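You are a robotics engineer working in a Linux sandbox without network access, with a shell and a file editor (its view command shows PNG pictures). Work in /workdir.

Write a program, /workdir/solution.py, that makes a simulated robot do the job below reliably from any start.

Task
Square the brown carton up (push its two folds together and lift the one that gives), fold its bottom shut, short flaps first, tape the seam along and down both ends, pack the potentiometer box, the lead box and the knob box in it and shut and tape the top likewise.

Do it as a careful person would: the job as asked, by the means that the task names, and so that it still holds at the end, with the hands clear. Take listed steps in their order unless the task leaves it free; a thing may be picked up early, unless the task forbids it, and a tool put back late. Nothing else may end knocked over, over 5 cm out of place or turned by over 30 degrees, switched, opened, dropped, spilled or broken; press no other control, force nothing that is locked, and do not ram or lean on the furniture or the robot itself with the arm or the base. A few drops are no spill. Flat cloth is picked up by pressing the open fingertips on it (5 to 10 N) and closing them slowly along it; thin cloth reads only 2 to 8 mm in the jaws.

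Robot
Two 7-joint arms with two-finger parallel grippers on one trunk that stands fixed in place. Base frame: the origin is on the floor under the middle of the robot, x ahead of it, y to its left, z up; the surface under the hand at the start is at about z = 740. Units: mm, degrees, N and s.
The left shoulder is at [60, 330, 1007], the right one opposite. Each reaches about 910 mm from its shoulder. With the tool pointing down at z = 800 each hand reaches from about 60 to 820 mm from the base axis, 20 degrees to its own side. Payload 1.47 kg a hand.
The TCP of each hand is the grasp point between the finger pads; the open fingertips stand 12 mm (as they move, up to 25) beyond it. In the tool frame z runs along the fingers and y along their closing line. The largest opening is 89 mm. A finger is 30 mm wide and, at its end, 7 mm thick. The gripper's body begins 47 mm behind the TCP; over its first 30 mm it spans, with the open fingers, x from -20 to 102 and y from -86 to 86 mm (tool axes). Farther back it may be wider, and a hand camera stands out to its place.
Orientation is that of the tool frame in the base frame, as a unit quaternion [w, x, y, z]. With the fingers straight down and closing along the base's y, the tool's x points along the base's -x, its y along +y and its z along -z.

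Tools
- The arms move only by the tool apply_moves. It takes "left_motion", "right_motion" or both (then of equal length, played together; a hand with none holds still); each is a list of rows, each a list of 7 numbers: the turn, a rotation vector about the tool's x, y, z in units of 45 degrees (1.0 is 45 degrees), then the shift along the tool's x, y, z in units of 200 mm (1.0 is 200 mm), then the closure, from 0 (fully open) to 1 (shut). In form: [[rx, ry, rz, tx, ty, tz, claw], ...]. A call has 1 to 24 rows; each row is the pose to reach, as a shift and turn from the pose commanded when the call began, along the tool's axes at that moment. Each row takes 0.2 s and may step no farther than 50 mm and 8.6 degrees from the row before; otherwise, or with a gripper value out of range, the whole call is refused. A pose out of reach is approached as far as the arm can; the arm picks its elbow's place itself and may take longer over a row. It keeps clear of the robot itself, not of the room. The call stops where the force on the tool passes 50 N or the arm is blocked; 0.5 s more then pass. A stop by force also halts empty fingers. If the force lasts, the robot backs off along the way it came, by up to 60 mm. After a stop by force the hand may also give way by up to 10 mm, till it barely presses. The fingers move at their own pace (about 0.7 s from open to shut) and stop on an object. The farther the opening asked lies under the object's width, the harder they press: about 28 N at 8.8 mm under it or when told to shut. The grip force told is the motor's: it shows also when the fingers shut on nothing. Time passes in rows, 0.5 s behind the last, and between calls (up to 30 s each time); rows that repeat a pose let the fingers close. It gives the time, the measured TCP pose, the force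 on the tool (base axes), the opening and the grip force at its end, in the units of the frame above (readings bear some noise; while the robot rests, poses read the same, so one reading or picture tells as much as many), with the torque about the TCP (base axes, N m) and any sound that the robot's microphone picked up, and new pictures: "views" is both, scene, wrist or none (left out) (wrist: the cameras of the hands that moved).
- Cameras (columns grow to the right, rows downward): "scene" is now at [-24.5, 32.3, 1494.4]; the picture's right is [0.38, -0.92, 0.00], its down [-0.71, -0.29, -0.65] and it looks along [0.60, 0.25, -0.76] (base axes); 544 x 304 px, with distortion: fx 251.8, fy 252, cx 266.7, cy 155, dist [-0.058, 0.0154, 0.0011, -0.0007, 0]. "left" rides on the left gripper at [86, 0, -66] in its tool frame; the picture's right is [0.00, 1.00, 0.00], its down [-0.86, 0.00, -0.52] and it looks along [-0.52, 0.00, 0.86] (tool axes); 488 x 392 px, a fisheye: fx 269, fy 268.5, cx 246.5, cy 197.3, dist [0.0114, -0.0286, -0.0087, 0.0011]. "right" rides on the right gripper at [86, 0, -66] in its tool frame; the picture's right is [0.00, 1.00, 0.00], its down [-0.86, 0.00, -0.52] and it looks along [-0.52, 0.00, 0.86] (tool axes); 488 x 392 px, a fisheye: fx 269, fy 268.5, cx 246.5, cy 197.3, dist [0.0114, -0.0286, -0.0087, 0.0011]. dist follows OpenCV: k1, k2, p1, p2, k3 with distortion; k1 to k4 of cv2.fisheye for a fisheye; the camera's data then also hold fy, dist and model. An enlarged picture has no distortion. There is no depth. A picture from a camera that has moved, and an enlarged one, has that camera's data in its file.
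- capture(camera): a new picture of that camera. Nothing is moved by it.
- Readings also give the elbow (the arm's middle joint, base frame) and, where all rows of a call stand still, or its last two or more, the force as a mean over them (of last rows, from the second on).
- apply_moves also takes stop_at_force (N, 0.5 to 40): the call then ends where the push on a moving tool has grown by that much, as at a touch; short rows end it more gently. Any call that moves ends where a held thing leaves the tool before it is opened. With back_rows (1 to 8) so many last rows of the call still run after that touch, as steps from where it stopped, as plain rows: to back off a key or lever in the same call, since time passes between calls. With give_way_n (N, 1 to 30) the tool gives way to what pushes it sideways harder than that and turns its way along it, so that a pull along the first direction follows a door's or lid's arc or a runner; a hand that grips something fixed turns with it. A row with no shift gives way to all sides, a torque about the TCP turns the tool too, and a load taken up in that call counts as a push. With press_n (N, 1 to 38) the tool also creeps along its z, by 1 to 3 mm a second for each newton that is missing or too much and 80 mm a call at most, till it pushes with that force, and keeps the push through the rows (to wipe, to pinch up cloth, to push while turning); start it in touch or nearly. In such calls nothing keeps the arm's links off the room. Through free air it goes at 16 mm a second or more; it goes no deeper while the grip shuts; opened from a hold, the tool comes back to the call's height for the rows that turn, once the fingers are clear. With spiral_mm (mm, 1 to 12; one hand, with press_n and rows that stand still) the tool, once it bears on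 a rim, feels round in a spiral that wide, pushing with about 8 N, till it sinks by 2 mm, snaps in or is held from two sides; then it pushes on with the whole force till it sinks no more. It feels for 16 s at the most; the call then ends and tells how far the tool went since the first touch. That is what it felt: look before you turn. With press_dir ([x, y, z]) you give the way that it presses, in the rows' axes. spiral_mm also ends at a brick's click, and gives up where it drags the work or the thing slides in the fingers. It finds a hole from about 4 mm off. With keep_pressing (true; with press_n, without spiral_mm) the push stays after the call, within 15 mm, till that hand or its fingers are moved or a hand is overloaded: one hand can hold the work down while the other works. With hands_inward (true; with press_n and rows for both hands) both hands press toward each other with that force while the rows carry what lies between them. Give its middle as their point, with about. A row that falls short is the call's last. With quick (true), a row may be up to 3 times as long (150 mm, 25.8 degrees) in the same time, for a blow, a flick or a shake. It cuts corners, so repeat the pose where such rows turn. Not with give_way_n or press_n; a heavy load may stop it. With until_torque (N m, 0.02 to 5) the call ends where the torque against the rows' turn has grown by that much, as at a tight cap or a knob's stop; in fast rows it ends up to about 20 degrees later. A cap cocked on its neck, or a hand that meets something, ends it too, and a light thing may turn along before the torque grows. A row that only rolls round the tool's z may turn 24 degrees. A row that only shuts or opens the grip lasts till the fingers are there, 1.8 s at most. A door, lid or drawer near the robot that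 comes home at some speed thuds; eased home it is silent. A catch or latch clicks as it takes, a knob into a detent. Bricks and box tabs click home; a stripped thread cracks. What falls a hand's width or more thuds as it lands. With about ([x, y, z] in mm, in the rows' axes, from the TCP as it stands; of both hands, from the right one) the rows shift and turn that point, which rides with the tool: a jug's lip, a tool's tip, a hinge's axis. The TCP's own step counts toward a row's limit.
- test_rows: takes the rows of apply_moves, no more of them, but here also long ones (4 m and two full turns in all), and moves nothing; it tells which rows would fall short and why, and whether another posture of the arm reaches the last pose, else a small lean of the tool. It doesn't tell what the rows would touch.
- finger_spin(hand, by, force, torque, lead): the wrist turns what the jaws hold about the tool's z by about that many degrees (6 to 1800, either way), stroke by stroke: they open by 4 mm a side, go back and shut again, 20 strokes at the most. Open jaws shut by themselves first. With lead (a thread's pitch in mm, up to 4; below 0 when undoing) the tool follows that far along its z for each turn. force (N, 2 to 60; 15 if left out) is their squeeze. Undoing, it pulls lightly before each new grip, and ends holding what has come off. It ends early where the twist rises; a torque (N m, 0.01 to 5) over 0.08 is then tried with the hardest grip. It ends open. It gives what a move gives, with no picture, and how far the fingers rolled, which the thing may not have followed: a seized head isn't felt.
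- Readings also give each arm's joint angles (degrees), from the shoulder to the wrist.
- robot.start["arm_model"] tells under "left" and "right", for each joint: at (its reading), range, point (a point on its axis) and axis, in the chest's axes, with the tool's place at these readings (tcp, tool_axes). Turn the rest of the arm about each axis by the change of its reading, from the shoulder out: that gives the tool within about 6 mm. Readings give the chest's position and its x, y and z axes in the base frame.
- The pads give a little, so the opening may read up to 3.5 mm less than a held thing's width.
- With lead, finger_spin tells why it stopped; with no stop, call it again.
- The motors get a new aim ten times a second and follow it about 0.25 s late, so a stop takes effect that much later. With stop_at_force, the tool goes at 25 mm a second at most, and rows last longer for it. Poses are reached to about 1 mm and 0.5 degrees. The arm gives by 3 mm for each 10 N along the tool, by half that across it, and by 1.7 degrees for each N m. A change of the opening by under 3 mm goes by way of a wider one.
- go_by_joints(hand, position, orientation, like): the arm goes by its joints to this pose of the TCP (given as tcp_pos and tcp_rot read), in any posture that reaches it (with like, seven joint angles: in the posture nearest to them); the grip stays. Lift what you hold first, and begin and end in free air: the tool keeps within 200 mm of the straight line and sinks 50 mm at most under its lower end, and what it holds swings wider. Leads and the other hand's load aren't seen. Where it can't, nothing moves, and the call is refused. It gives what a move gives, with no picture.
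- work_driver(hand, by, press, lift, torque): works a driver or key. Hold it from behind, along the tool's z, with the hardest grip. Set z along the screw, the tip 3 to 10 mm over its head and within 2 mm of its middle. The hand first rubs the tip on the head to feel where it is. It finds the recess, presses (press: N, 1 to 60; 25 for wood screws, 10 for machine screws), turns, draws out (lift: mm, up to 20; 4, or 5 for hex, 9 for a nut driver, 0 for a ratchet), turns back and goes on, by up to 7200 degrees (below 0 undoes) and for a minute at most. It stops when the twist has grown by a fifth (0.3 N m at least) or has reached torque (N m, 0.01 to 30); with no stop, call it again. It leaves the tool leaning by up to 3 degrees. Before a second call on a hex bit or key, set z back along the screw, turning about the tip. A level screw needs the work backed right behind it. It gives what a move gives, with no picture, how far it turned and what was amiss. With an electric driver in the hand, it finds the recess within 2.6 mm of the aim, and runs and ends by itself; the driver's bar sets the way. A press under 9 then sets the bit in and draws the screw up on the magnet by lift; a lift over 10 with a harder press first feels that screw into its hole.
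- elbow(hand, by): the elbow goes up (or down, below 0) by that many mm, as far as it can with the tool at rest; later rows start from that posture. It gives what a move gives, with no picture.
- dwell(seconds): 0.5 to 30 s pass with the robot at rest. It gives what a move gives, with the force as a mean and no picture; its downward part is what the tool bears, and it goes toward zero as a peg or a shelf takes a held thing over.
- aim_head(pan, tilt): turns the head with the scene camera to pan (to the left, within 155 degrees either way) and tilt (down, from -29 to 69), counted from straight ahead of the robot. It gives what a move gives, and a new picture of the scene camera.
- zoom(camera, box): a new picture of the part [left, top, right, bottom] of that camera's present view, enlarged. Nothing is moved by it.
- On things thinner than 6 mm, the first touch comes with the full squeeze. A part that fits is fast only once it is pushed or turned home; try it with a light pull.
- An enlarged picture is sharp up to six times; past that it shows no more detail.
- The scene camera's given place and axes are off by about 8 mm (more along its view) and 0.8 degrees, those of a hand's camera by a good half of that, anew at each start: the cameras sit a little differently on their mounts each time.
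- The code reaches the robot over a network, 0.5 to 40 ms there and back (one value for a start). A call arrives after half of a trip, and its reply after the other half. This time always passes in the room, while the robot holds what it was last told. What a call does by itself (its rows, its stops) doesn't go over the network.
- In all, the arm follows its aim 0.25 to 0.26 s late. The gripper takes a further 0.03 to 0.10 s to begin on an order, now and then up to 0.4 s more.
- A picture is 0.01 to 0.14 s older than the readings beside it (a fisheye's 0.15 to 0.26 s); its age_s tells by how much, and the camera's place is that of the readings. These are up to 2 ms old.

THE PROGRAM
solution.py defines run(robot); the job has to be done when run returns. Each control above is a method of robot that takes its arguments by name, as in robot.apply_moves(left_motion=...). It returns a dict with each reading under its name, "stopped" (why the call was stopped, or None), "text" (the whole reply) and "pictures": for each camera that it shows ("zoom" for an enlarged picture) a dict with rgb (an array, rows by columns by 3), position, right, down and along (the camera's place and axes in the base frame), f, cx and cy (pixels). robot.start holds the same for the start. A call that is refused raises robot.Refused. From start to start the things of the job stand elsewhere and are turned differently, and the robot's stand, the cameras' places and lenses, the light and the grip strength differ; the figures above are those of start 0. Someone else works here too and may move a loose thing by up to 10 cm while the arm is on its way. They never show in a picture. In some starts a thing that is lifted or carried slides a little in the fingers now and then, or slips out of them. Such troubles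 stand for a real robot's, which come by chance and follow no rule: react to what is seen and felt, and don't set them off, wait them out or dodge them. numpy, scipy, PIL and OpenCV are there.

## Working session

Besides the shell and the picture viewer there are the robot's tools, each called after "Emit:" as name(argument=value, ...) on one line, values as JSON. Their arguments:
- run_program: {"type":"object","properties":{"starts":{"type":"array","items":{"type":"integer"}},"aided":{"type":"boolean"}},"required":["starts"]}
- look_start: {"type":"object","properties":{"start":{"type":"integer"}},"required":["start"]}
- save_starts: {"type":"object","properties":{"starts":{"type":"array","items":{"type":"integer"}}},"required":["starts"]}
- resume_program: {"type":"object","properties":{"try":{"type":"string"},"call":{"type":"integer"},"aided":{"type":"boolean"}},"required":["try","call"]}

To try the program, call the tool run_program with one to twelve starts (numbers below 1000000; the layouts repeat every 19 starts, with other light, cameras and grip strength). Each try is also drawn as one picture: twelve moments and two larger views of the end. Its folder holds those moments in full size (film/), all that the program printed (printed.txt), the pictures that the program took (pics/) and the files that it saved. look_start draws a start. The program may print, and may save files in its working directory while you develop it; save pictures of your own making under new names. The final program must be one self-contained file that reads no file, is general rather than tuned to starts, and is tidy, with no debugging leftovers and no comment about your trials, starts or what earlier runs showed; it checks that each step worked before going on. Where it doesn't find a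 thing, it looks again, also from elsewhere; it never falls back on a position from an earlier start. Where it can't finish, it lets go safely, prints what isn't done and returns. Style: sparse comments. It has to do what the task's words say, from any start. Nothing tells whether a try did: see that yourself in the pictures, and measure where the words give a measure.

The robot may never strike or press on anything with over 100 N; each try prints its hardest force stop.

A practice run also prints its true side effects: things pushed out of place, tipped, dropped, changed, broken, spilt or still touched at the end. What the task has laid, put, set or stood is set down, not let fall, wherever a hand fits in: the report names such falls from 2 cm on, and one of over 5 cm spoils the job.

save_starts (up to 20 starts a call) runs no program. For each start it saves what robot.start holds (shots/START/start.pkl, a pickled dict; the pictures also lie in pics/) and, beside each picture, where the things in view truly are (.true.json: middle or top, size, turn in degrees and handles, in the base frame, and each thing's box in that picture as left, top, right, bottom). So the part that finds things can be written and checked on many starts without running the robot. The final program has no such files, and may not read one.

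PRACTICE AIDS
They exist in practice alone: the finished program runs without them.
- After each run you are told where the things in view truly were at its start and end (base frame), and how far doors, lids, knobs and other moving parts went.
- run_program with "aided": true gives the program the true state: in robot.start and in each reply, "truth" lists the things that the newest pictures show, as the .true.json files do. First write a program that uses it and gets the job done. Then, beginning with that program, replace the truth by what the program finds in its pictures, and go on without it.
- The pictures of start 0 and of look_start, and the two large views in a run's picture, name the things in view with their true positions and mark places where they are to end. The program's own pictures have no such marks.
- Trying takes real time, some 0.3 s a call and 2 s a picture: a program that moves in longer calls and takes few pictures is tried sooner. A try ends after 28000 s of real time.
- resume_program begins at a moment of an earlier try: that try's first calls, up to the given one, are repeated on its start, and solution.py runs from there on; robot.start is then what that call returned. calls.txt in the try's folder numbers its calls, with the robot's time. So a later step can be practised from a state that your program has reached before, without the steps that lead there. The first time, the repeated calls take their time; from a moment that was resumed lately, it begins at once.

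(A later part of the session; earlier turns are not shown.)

```bash
cd /workdir
for s in 1 9 2; do echo "--- $s"; awk '/^== .*seal/{n++} n' runs/067_start$s/log.txt | awk -v s=$s '(s!=9)||/^== .*seal/{k++} (s!=9)||k>1' | grep -v "^carton\|unmoved" | cut -c1-150 | grep -v "roll -\?[0-9][0-9] 53" | head -52 | tail -42; done
```

```text
--- 1
tape gun [546.9, -372.1, 10.1, 0.0, 0.0, 1.0] [0.63]
  gripped t=276 l e[0, 0, 0] F[0.3, 1.0, 0.3] w89 r e[0, -1, 0] F[-0.6, -2.1, 2.7] w22
in hand [ 4.  -1.7 -0.7] 0.33 centre err [-3.5  0.4  1.6] handle [-96.9 -16.7  30.8]
  held t=294 l e[0, -2, 5] F[0.6, -0.7, 9.8] w44 r e[0, 0, 0] F[0.9, 0.4, -4.3] w22
    carton [] true [514.5  37.5 866. ] front [511. -39.] yaw 0.0 bbf=89 btf=1 bw=93 fbf=89 ftf=-0 lbf=93 lw=87 rw=87 [0.32]
    roll 114 6 felt 2.9 off [0. 0.] F [3 0 0] L [-1 -1  8] 
    roll 114 6 felt 4.6 off [-0.2  0. ] F [5 0 0] L [ 0 -1  8] rip
    roll 114 24 felt 2.8 off [-0.9  0. ] F [3 0 0] L [-2  0  8] rip
    roll 114 24 felt 5.0 off [-4.7  0. ] F [5 1 0] L [-3  0  8] 
    roll 114 42 felt 5.7 off [-4.7  0. ] F [ 6 -1  0] L [-3  0  9] rip
    roll 110 53 felt 4.6 off [-3.5  0. ] F [0 0 6] L [-2  0  8] rip
    roll 105 53 felt 7.1 off [-3.7 -0.3] F [0 0 7] L [-2  0  8] 
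tape at [114.   0.  16.] min 0.49 med 0.52 share 1.00
  backed t=346 l e[1, 0, 1] F[1.4, 0.2, 0.2] w88 r e[-1, -1, 2] F[0.4, -1.1, 2.0] w22
    carton [] true [513.   38.5 866. ] front [510. -38.] yaw 0.0 bbf=90 btf=1 bw=93 fbf=90 lbf=93 lw=87 rbf=100 rw=87 [0.32]
    roll -100 53 felt 4.3 off [-1.7  2.1] F [-1 -1  4] L [ 2  1 -1] rip
    roll -110 53 felt 0.1 off [-1.7  1.9] F [ 0 -1  0] L [0 0 1] 
    roll -110 53 felt 0.8 off [-0.8  0.3] F [0 0 1] L [ 0 -1  0] 
    roll -110 53 felt 3.1 off [-0.1 -0.9] F [-2 -1  2] L [0 0 0] 
    roll -114 49 felt 2.0 off [ 0.1 -1.3] F [-2  0  2] L [ 2  0 -1] 
    roll -114 44 felt 3.6 off [ 0.8 -1.7] F [-4  0  0] L [3 0 0] rip
    roll -114 36 felt 4.2 off [ 1.2 -1.7] F [-4 -1  0] L [3 1 0] 
    roll -114 26 felt 3.3 off [ 1.5 -1.7] F [-3  0  1] L [4 0 0] 
    roll -114 16 felt 3.6 off [ 2.6 -1.7] F [-4  0  0] L [ 3 -1  1] rip
    roll -114 6 felt 4.7 off [ 3.5 -1.7] F [-5  0  0] L [4 0 0] rip
  tilt 46  t=359 l e[1, 0, 1] F[2.8, -0.3, 0.0] w88 r e[-1, 0, -1] F[-3.0, 0.1, -4.7] w22
  tilt 50 heard: snap t=361 l e[2, 1, 1] F[5.4, 0.2, -0.3] w88 r e[-2, 0, 0] F[-5.5, -0.1, -3.1] w22
Trouble: the tape gun can't be seen
    at tidy_gun:1166 see_gun:1160 call 217
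  trouble t=368 l e[0, 0, 0] F[0.6, 0.3, -0.5] w88 r e[0, 1, 0] F[0.5, 0.4, -0.9] w89
    hands in carton's frame [-64. 232. 480.] [ -62. -307.  480.]
Trouble: the tape gun can't be seen
    at tidy_gun:1166 see_gun:1160 call 226
  trouble t=368 l e[0, 0, 0] F[0.6, 0.3, -0.5] w88 r e[0, 1, 0] F[0.5, 0.4, -0.9] w89
    hands in carton's frame [-64. 232. 480.] [ -62. -307.  480.]
Trouble: the tape gun can't be seen
    at tidy_gun:1166 see_gun:1160 call 235
  trouble t=368 l e[0, 0, 0] F[0.6, 0.3, -0.5] w88 r e[0, 1, 0] F[0.5, 0.4, -0.9] w89
    hands in carton's frame [-64. 232. 480.] [ -62. -307.  480.]
FAILED ['File "solution.py", line 777, in attempt', 'File "solution.py", line 771, in attempt', 'File "solution.py", line 1166, in tidy_gun', 'File "s
  failed t=368 l e[0, 0, 0] F[0.6, 0.3, -0.5] w88 r e[0, 1, 0] F[0.5, 0.4, -0.9] w89
[ 126.2   15.6 -131.    83.8   12.2  106.1   87.5] [ 13.7  -8.7  -4.2  83.8  -0.8 104.9  99.6]
--- 9
tape gun [592.8, -335.0, 25.0, 0.0, 0.0, 1.0] [0.66]
  gripped t=818 l e[0, 1, 0] F[-0.2, 0.5, -0.8] w89 r e[-1, -2, -2] F[0.7, -0.1, 0.3] w22
in hand [ 4.5  1.  -1.7] 0.33 centre err [-3.3 -0.2  1.5] handle [-96.5 -16.7  31.6]
  held t=836 l e[2, -3, 6] F[2.5, 0.3, 9.6] w46 r e[0, 0, 0] F[0.0, 0.4, -3.7] w22
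    carton [] btf=87 fbf=90 ftf=86 ltf=90 lw=87 rtf=90 rw=87 [0.83]
    roll 114 6 felt 2.9 off [0. 0.] F [3 0 1] L [1 1 9] 
    roll 114 6 felt 4.7 off [-0.2  0. ] F [5 1 0] L [-1  1  8] rip
    roll 114 24 felt 3.9 off [-0.7  0. ] F [4 0 0] L [-1  0 10] rip
    roll 114 42 felt 5.9 off [-2.7  0. ] F [6 0 0] L [-1  0  8] rip
    roll 110 53 felt 4.6 off [-1.1  0. ] F [3 1 4] L [-1  0  7] rip
    roll 105 53 felt 6.3 off [-1.2 -0.2] F [1 2 6] L [0 1 6] 
tape at [114.   0.  16.] min 0.63 med 0.68 share 1.00
  backed t=888 l e[1, 0, 1] F[2.5, -0.1, -0.1] w89 r e[-1, -1, 3] F[0.7, -0.9, 1.9] w22
    carton [] true [513.  25. 792.] front [515. -52.] yaw 179.0 btf=89 bw=93 fbf=90 ftf=89 ltf=90 lw=87 rtf=90 rw=87 [0.83]
    roll -100 53 felt 4.5 off [0.8 0.5] F [0 1 4] L [2 0 0] rip
    roll -110 53 felt 3.6 off [0.8 0.5] F [0 0 4] L [ 1 -1  0] 
    roll -110 53 felt 4.7 off [-2.  -0.6] F [-2  1  4] L [0 0 0] 
    roll -114 49 felt -0.2 off [-2.2 -0.4] F [0 0 0] L [0 0 0] 
    roll -114 49 felt 2.5 off [-0.8 -1.2] F [-3  0  0] L [0 0 0] 
    roll -114 44 felt 3.3 off [-0.3 -1.5] F [-3  1  0] L [ 3  0 -1] rip
    roll -114 36 felt 2.6 off [ 0.4 -1.5] F [-3  1  1] L [2 0 0] 
    roll -114 36 felt 4.4 off [ 2.2 -1.5] F [-4  0  1] L [ 4 -1 -1] 
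    roll -114 26 felt 4.2 off [ 2.3 -1.5] F [-4  0  0] L [ 4 -1 -1] rip
    roll -114 16 felt 4.6 off [ 2.6 -1.5] F [-5  2  1] L [ 4 -2 -1] 
    roll -114 6 felt 4.6 off [ 2.5 -1.5] F [-5  1  1] L [ 4 -2 -1] rip
  tilt 46  t=902 l e[1, 1, 1] F[3.8, -0.1, -1.2] w89 r e[-1, 1, 0] F[-5.5, 0.0, -4.6] w22
  tilt 50 heard: snap t=904 l e[2, 2, 2] F[5.0, -0.5, -1.0] w89 r e[-2, 1, 0] F[-6.4, 0.7, -2.5] w22
Trouble: the tape gun can't be seen
    at tidy_gun:1166 see_gun:1160 call 536
  trouble t=912 l e[0, 0, 0] F[-0.6, 0.3, -0.6] w89 r e[0, 0, 0] F[0.4, 0.0, 0.0] w89
    hands in carton's frame [-68. 243. 480.] [ -60. -296.  480.]
Trouble: the tape gun can't be seen
    at tidy_gun:1166 see_gun:1160 call 545
  trouble t=912 l e[0, 0, 0] F[-0.6, 0.3, -0.6] w89 r e[0, 0, 0] F[0.4, 0.0, 0.0] w89
    hands in carton's frame [-68. 243. 480.] [ -60. -296.  480.]
Trouble: the tape gun can't be seen
    at tidy_gun:1166 see_gun:1160 call 554
  trouble t=912 l e[0, 0, 0] F[-0.6, 0.3, -0.6] w89 r e[0, 0, 0] F[0.4, 0.0, 0.0] w89
    hands in carton's frame [-68. 243. 480.] [ -60. -296.  480.]
FAILED ['File "solution.py", line 777, in attempt', 'File "solution.py", line 771, in attempt', 'File "solution.py", line 1166, in tidy_gun', 'File "s
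  failed t=912 l e[0, 0, 0] F[-0.6, 0.3, -0.6] w89 r e[0, 0, 0] F[0.4, 0.0, 0.0] w89
[ 126.7   15.3 -131.4   83.8   12.2  106.    87.6] [ 13.9  -8.8  -4.2  84.1  -0.8 104.7  99.5]
--- 2
    ('scene', 'right') [(0.43, 1)] tape gun [785.0, -160.0, 170.0, 783.3, -165.5, 169.9, 33.6] [0.16]
reach right [25.0, 2.5, 0.6, -9.7] [0.73]
    at drag_gun:1260 take_hold:1215 move:189 call 189
  trouble t=328 l e[0, 0, 0] F[1.1, -0.4, -0.4] w89 r e[0, 0, 0] F[-0.2, -1.1, 1.4] w55
    hands in carton's frame [-59. 238. 480.] [ 306. -232.   75.]
reach right [2.0, 2.5, 0.6, -9.7] [0.73]
  pinched t=348 l e[0, 0, 0] F[0.6, 0.3, 0.1] w89 r e[-1, 0, -1] F[0.1, -0.1, 0.1] w0
  pulled t=351 l e[0, 0, 0] F[-0.1, 0.2, -0.1] w89 r e[0, 0, 0] F[0.9, 2.5, 9.7] w0
    ('scene', 'right') [(0.47, 1)] tape gun [785.0, -210.0, 170.0, 785.1, -211.9, 172.3, 32.7] [0.18]
reach right [25.0, 2.6, 0.4, -9.7] [0.73]
    at drag_gun:1260 take_hold:1215 move:189 call 213
  trouble t=377 l e[0, 0, 0] F[1.0, 0.4, 0.3] w89 r e[0, 0, 0] F[-0.3, -0.5, 2.7] w55
    hands in carton's frame [-58. 238. 479.] [ 309. -277.   77.]
reach right [2.0, 0.0, 0.0, -10.0] [0.73]
  pinched t=396 l e[0, 0, 0] F[0.0, 0.1, -0.5] w89 r e[1, 0, 0] F[0.6, 0.0, 0.4] w0
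  pulled t=401 l e[0, 0, 0] F[0.0, -0.2, -0.5] w89 r e[0, 0, 0] F[1.7, 0.5, 9.9] w0
    ('scene', 'right') [(0.5, 1)] tape gun [640.0, -260.0, 175.0, 643.5, -254.0, 173.1, 39.0] [0.39]
reach right [19.0, 0.0, 0.0, -10.0] [0.73]
  pinched t=422 l e[0, 0, 0] F[-0.9, 0.9, -0.2] w89 r e[0, -1, 0] F[0.8, 0.0, 0.5] w22
  dragged t=437 l e[0, 0, 0] F[0.8, 0.1, -0.2] w89 r e[1, 0, 0] F[0.6, 0.6, 0.7] w22
    ('scene', 'right') [(0.46, 1)] tape gun [555.0, -265.0, -0.0, 554.5, -269.3, -1.9, 36.2] [0.30]
  right gun pinched t=456 l e[0, 0, 0] F[-1.1, 0.1, 0.4] w89 r e[2, 0, 0] F[1.0, 0.3, 0.0] w22
  touched -20 t=468 l e[0, 0, 0] F[-1.4, 0.1, 1.2] w89 r e[0, 0, 0] F[-0.2, -1.1, -2.4] w22
    ('scene', 'right') [(0.69, 0), (0.48, 4), (0.48, 2), (0.39, 1)] tape gun [560.0, -250.0, -10.0, 555.9, -251.4, -8.4, 59.8] [0.37]
reach right [6.0, 0.0, 0.0, -10.0] [0.73]
  pinched t=495 l e[0, 0, 0] F[-0.2, 0.0, -0.5] w89 r e[0, 0, 0] F[-0.7, 0.5, 1.4] w22
  dragged t=499 l e[0, 0, 0] F[-0.5, -0.1, -0.9] w89 r e[0, -1, -2] F[0.0, -0.6, -2.4] w22
tape gun [498.6, -274.7, 9.6, 0.0, 0.0, 1.0] [0.52]
tape gun [498.6, -274.7, 9.7, 0.0, 0.0, 1.0] [0.51]
  gripped t=516 l e[0, 0, 0] F[0.0, 0.1, 0.2] w89 r e[0, 0, 0] F[0.5, 0.3, -0.2] w22
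in hand [ 1.6 -1.9 -1.7] 0.28 centre err [-2.5  0.4  1.3] handle [-96.  -16.4  31.6]
  held t=533 l e[1, -2, 6] F[0.6, 0.3, 9.3] w45 r e[0, 0, 0] F[0.2, -0.3, -3.9] w22
    carton [] true [513.5  32.5 866. ] front [512. -44.] yaw 1.0 bbf=89 btf=1 bw=93 fbf=88 ftf=1 lbf=94 lw=87 rbf=100 rw=87 [0.33]
    roll 114 6 felt 2.0 off [0. 0.] F [ 2  0 -2] L [-1 -1  9] 
    roll 114 6 felt 4.1 off [-1.8  0. ] F [ 4  1 -1] L [-2  0  8] rip
    roll 114 24 felt 4.6 off [-3.3  0. ] F [ 5  1 -1] L [-3  0  8] rip
    roll 114 42 felt 3.9 off [-4.  0.] F [ 4  1 -1] L [-2  0  8] rip
    roll 110 53 felt 4.1 off [-5.9  0. ] F [2 0 4] L [-2  0  6] rip
    roll 105 53 felt 5.7 off [-6.2 -0.6] F [1 1 6] L [-1  0  6] 
tape at [114.   0.  16.] min 0.53 med 0.57 share 1.00
  backed t=585 l e[0, -1, -1] F[0.3, 0.4, 0.3] w89 r e[-2, 1, 4] F[0.0, -0.3, 3.8] w22
    carton [] true [511.5  34.  866. ] front [511. -43.] yaw 2.0 bbf=90 btf=1 bw=93 fbf=90 ftf=1 lbf=94 lw=87 rbf=100 rw=87 [0.33]
```

```bash
cd /workdir; ls; ls dev dev_bak5; wc -l dev/*.py
```

```text
__pycache__
dev
dev_bak1
dev_bak2
dev_bak3
dev_bak4
dev_bak5
pics
runs
shots
solution.py
start0
dev:
core.py
dbg.py
dev.py
dry.py
e1.py
e2.py
e_flaps.py
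ed.py
exp_square.py
eyes.py
final.py
job.py
job2.py
job3.py
kin.py
last.sh
mk.sh
mont.py
off.py
old
plan.py
run.py
see.py
x.py

dev_bak5:
core.py
dbg.py
dev.py
dry.py
e1.py
e2.py
e_flaps.py
ed.py
exp_square.py
eyes.py
final.py
job.py
job2.py
job3.py
kin.py
last.sh
mk.sh
mont.py
off.py
old
plan.py
run.py
see.py
x.py
   240 dev/core.py
    83 dev/dbg.py
   125 dev/dev.py
   124 dev/dry.py
    34 dev/e1.py
    17 dev/e2.py
    36 dev/e_flaps.py
     6 dev/ed.py
    50 dev/exp_square.py
   165 dev/eyes.py
    19 dev/final.py
   402 dev/job.py
   375 dev/job2.py
   125 dev/job3.py
    75 dev/kin.py
    16 dev/mont.py
    50 dev/off.py
    32 dev/plan.py
    91 dev/run.py
   192 dev/see.py
   108 dev/x.py
  2365 total
```

```bash
cd /workdir; ls runs | tail -30; cat /tmp/d.sh; for f in dev/*.py; do b=$(basename $f); if [ -f dev_bak5/$b ]; then n=$(diff dev_bak5/$b $f | wc -l); echo $b $n; fi; done
```

```text
065_start18
065_start2
065_start3
065_start36
065_start4
065_start7
066_start200
066_start201
066_start202
066_start203
066_start204
066_start205
066_start206
066_start207
066_start208
066_start209
066_start210
066_start211
067_start0
067_start1
067_start10
067_start12
067_start14
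067_start15
067_start18
067_start2
067_start3
067_start5
067_start7
067_start9
#!/bin/bash
# d.sh [dir]: short view of a drop test's log
cd /workdir; d=${1:-$(ls -d runs/* | tail -1)}; echo $d
grep -v "^carton\|unmoved\|hands in\|^tape gun\|gripped\|  pinched\|trouble t\|in hand\|^== " $d/log.txt | sed -e 's/l e\[.*w89 r/r/' -e 's/\.[0-9]\([],]\)/\1/g' -e "s/('scene', 'right')//" -e 's/the force on the tool changed.*/FORCE/' -e 's/ \[0\.[0-9]*\]$//' -e 's/ e\[.*//' | cut -c1-150 | awk '{printf "%s%s", (/^DROP|^Trouble/?"\n":" |"), $0}' | tr -s ' '; echo
core.py 0
dbg.py 0
dev.py 4
dry.py 0
e1.py 0
e2.py 0
e_flaps.py 0
ed.py 0
exp_square.py 0
eyes.py 0
final.py 0
job.py 5
job2.py 76
job3.py 37
kin.py 0
mont.py 0
off.py 0
plan.py 0
run.py 22
see.py 0
x.py 26
```

```bash
cd /workdir; cat dev/core.py dev/run.py
```

```text
import itertools
import math
import re

import cv2
import numpy as np
from scipy.spatial.transform import Rotation as Rot

HANDS = ("left", "right")
X, Y, Z = np.eye(3)
SIDE = {"left": 1, "right": -1}
TABLE, HIGH, WALL = 740.0, 1080.0, 455.0


class Failed(Exception):
    pass


class Slipped(Failed):
    pass


class Refusal(Failed):
    pass


def unit(v):
    v = np.asarray(v, float)
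    return v / np.linalg.norm(v)


def turn(axis, deg):
    return Rot.from_rotvec(unit(axis) * math.radians(deg)).as_matrix()


def tool(z, x):
    """Tool axes with the fingers along z and the camera's side towards x."""
    z = unit(z)
    x = unit(np.asarray(x, float) - z * np.dot(x, z))
    return np.column_stack([x, np.cross(z, x), z])


def from_quat(q):
    return Rot.from_quat([q[1], q[2], q[3], q[0]]).as_matrix()


def to_quat(R):
    q = Rot.from_matrix(R).as_quat()
    return [float(q[3]), float(q[0]), float(q[1]), float(q[2])]


def rotvec(R):
    return Rot.from_matrix(R).as_rotvec(degrees=True)


def wrapped(angle, period=360):
    return (angle + period / 2) % period - period / 2


def ramp(value, off, on):
    return np.clip((value - off) / (on - off), 0, 1)


class Arms:
    def __init__(self, robot):
        self.robot = robot
        self.now = dict(robot.start)
        self.chain = {h: Chain(robot.start, h) for h in HANDS}
        self.cmd = {h: self.pose(h) for h in HANDS}
        self.claw = {h: closure(self.width(h)) for h in HANDS}
        self.trail, self.heard = [], ""

    def pose(self, h):
        return np.array(self.now[h + "_tcp_pos"], float), from_quat(self.now[h + "_tcp_rot"])

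    def pos(self, h):
        return self.pose(h)[0]

    def width(self, h):
        return self.now[h + "_width"]

    def force(self, h):
        return np.array(self.now[h + "_wrist_force"], float)

    def joints(self, h):
        return np.array(self.now[h + "_joint angles"], float)

    def call(self, name, **kw):
        try:
            reply = getattr(self.robot, name)(**kw)
        except self.robot.Refused as why:
            raise Refusal(f"{name} was refused: {why}") from None
        self.now.update(reply)
        self.heard += " ".join(re.findall(r"heard: .*", reply["text"]))
        return reply

    def sync(self, *hands):
        """Later moves count from where the hands truly are, which takes out the arms' own errors."""
        for h in hands or HANDS:
            self.cmd[h] = self.pose(h)

    def jump(self, h, p, R, joints, splits=2):
        try:
            why = self.call("go_by_joints", hand=h, position=p.tolist(), orientation=to_quat(R), like=[float(v) for v in joints])["stopped"]
        except Refusal:
            if not splits:
                raise
            middle = (self.joints(h) + joints) / 2
            self.jump(h, *self.chain[h].forward(middle)[:2], middle, splits - 1)
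            return self.jump(h, p, R, joints, splits - 1)
        self.sync(h)
        self.forget(h)
        if why:
            raise stop(why)

    def jump_upright(self, h, p, R, first):
        self.jump(h, p, R, self.chain[h].posture(p, R, first)[0])

    def plan(self, h, path, wrist=80):
        """The cost of a path, and the posture at its start that suits it best."""
        return self.chain[h].plan(self.steps({h: path}, 30, 8, {h: (*path[0][:2], 0.0)})[h], wrist)

    def prepare(self, h, path, wrist=80):
        """Goes by joints to a path's start, with the elbow set for the rest of it."""
        cost, joints = self.plan(h, path, wrist)
        if cost > 600:
            raise Failed(f"the {h} hand can't reach its work")
        self.jump(h, *path[0][:2], joints)

    def steps(self, paths, mm, deg, last=None):
        """Cuts waypoints (position, axes, closure; None keeps) into rows that both hands share."""
        last = last or {h: (*self.cmd[h], self.claw[h]) for h in paths}
        out = {h: [] for h in paths}
        for i in range(max(len(p) for p in paths.values())):
            goal, n = {}, 1
            for h, path in paths.items():
                w = tuple(path[i]) + (None,) * 3 if i < len(path) else (None,) * 3
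                goal[h] = tuple(last[h][k] if w[k] is None else w[k] for k in range(3))
                far = np.linalg.norm(goal[h][0] - last[h][0]) / mm
                wide = np.linalg.norm(rotvec(last[h][1].T @ goal[h][1])) / deg
                n = max(n, math.ceil(max(far, wide) - 1e-6))
            for h in paths:
                (p0, R0, _), (p1, R1, c) = last[h], goal[h]
                v = rotvec(R0.T @ R1)
                for k in range(1, n + 1):
                    R = R0 @ Rot.from_rotvec(v * k / n, degrees=True).as_matrix()
                    out[h].append((p0 + (p1 - p0) * k / n, R, c))
                last[h] = goal[h]
        return out

    def rows(self, h, poses):
        p0, R0 = self.cmd[h]
        return [[*map(float, rotvec(R0.T @ R) / 45), *map(float, R0.T @ (p - p0) / 200), float(np.clip(c, 0, 1))]
                for p, R, c in poses]

    def play(self, mm=45.0, deg=8.0, frame=None, holding=False, **kw):
        """Plays waypoints, given in frame (origin, axes), and tells why they were stopped, if they were."""
        paths = {h: kw.pop(h) for h in HANDS if h in kw}
        if frame is not None:
            paths = {h: [framed(frame, w) for w in path] for h, path in paths.items()}
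        poses = self.steps(paths, mm, deg)
        total, i, freed = len(next(iter(poses.values()))), 0, 0
        while i < total:
            size = math.ceil((total - i) / math.ceil((total - i) / 22))
            reply = self.call("apply_moves", **{h + "_motion": self.rows(h, poses[h][i:i + size]) for h in poses}, **kw)
            why, short = reply["stopped"], re.search(r".*out of reach.*", reply["text"])
            row = re.search(r"row (\d+)", why or "")
            done = int(row.group(1)) - 1 if row else 0 if why else size
            self.trail += [{h: (*self.cmd[h], self.claw[h]) for h in poses}] + [{h: poses[h][k] for h in poses} for k in range(i, i + done - 1)]
            for h in poses:
                p, R, self.claw[h] = poses[h][i + size - 1]
                self.cmd[h] = self.pose(h) if why or short or "press_n" in kw else (p, R)
            if short:
                raise Failed(short.group(0))
            # a finger that comes free of what it pushed is reported like a lost load
            if why and "held thing" in why and not holding and freed < 8:
                i, freed = i + (done if row else size - 1), freed + 1
                rest = self.steps({h: poses[h][i:] for h in poses}, max(mm, 20), deg)
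                poses, total, i = rest, len(next(iter(rest.values()))), 0
            elif why:
                return why
            else:
                i += size
        return None

    def move(self, **kw):
        why = self.play(**kw)
        if why:
            raise stop(why)

    def hover(self, **kw):
        self.move(**kw)
        self.sync(*[h for h in HANDS if h in kw])

    def shift(self, by, *hands, **kw):
        self.move(**{h: [(self.cmd[h][0] + by,)] for h in hands}, **kw)

    def back_out(self, *hands):
        """Takes the hands back the way they came since they were last in the clear."""
        rows = [{h: row[h] for h in hands if h in row} for row in self.trail[::-1]]
        try:
            for moving, group in itertools.groupby(filter(None, rows), tuple):
                group = list(group)
                self.move(**{h: [row[h] for row in group] for h in moving})
        finally:
            self.forget(*hands)

    def forget(self, *hands):
        self.trail = [{h: w for h, w in row.items() if h not in hands} for row in self.trail if set(row) - set(hands)]


def stop(why):
    return (Slipped if "held thing" in why else Failed)(f"a move was stopped: {why}")


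def framed(frame, waypoint):
    p, R, claw = (*waypoint, None, None)[:3]
    return frame[0] + frame[1] @ p, None if R is None else frame[1] @ R, claw


def overhead(waypoint):
    p, R = waypoint[:2]
    return np.array([np.clip(p[0], 380, 580), min(p[1], 330), max(p[2], HIGH)]), tool(-Z, R[:, 0])


def from_above(path):
    return [(overhead(path[0])[0], path[0][1]), *path, overhead(path[-1])]


def frame_at(pose, height=0.0):
    return np.array([pose[0], pose[1], TABLE + height]), turn(Z, pose[2])


def tip(width):
    """How far the fingertips stand beyond the TCP at this opening."""
    return math.sqrt(3600 - (width / 2 - 6) ** 2) - 34.3


def closure(width):
    return 1 - width / 89


class TapeRun:
    """Guides the held gun's roller over the carton by feel. A station is x, z, the face's normal, the push and the handle's angle."""

    def __init__(self, job, frame):
        self.job, self.arms, self.frame = job, job.arms, frame
        self.offset, self.free, self.at = np.zeros(3), np.zeros(3), None

    def pose(self, x, z, facing, push, phi):
        n = turn(Y, -facing) @ X
        return self.job.hand_for(rolling_at([x, 0, z] + 12 * n - push * give(phi) @ n + self.offset, phi))

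    def come_in(self):
        A, F, show = self.arms, self.frame, self.job.hand_for(ON_SHOW)
        way = [moved(self.pose(90, 90, 0, 0, 72), -120 * Y), self.pose(126, 75, 0, 0, 76), self.pose(126, 35, 0, 0, 86), self.pose(126, TAIL, 0, 0, 88)]
        ahead = [self.pose(*s) for s in ((110, 53, 90, 6, 85), (-85, 53, 90, 6, 42), (-114, 45, 180, 4, 42), (-114, TAIL, 180, 4, 42),
                                         (-125, TAIL, 180, 0, 60), (-135, 100, 180, 0, 60))]
        A.prepare("right", [show, *[framed(F, w) for w in way + ahead], show])
        A.hover(frame=F, right=way[:2], mm=30, deg=6, holding=True)
        self.at = 126, 35, 0, 0, 86
        A.hover(frame=F, right=way[2:], mm=15, deg=4, holding=True)
        A.call("dwell", seconds=1)
        self.free, A.heard = A.force("right"), ""

    def roll(self, *stations):
        A = self.arms
        x, z, facing, push, phi = self.at = stations[-1]
        n = turn(Y, -facing) @ X
        least = 1.5 if facing % 90 else push - 1.7
        for _ in range(12):
            A.move(frame=self.frame, right=[self.pose(*s) for s in (*stations, self.at)], mm=5, deg=3, holding=True, stop_at_force=20)
            force, stations = (A.force("right") - self.free) @ self.frame[1], [self.at]
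            felt, contact = force @ n, math.degrees(math.atan2(force[2], force[0]))
            note_roll(self.job, x, z, facing, felt, self.offset, self.free)
            # a push that lags behind the face's normal means that the roller isn't round the edge yet
            if z > 43 and (x > 100 and force[0] > 3.5 and facing - contact > 35 or x < -100 and force[2] > 2.5 and facing - contact > 22):
                self.offset += 3 * turn(Y, -contact - 20) @ Z
                continue
            self.offset += np.clip(0.8 * (felt - push) * (n @ give(phi) @ n), -4, 4) * n
            if least < felt < push + 3:
                return
        raise Failed("the roller doesn't meet the carton")

    def finish(self):
        """Rolls on as far as the arm has room by its shoulder, then tilts the blade into the tape."""
        A, end = self.arms, TAIL
        try:
            self.roll((-113.7, end, 180, 4.5, 42))
        except Slipped:
            raise
        except Failed:
            end += 10
        A.heard = ""
        for phi in range(46, 67, 4):
            blade = (rolling_at(np.zeros(3), phi)[1] @ (BLADE - ROLLER))[0]
            self.at = -113.7 - max(blade - 12, 0), end, 180, 4, phi
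            A.move(frame=self.frame, right=[self.pose(*self.at)] * 2, mm=4, deg=3, holding=True, stop_at_force=10)
            state(self.job, "tilt %d %s" % (phi, A.heard))
            if "snap" in A.heard:
                return

    def leave(self):
        """Lifts the gun off and over the carton, which also tears an uncut tape on the blade."""
        if self.at is not None:
            x, z, facing, _, phi = self.at
            x, phi = x + 16 * math.cos(math.radians(facing)), np.clip(phi, 58, 76)
            self.offset[2] = max(self.offset[2], -3)
            way = [self.pose(x, z + 16 * (0 < facing <= 90), facing, 0, phi), self.pose(x, 100, facing, 0, phi)]
            self.arms.move(frame=self.frame, right=way + [moved(self.pose(90, 100, 0, 0, 72), -140 * Y)] * (x > 0), mm=10, holding=True)
            self.arms.forget("right")


def run(robot):
    job = Job(robot)
    steps = [("finding the things", job.attempt, job.survey),
             ("squaring the carton up", job.attempt, job.square),
             ("standing it on end", job.stand_up),
             ("folding the bottom shut", job.shut, 168),
             ("taping the bottom", job.seal),
             ("turning the carton over", job.turn_over),
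             ("packing the three boxes", job.fill),
             ("folding the top shut", job.shut, 112),
             ("taping the top", job.seal)]
    for done, (_, step, *args) in enumerate(steps):
        try:
            step(*args)
        except Failed as trouble:
            print(f"Stopped, since {trouble}. Not done: {', '.join(name for name, *_ in steps[done:])}.")
            return
    print("The carton is packed and taped.")
```

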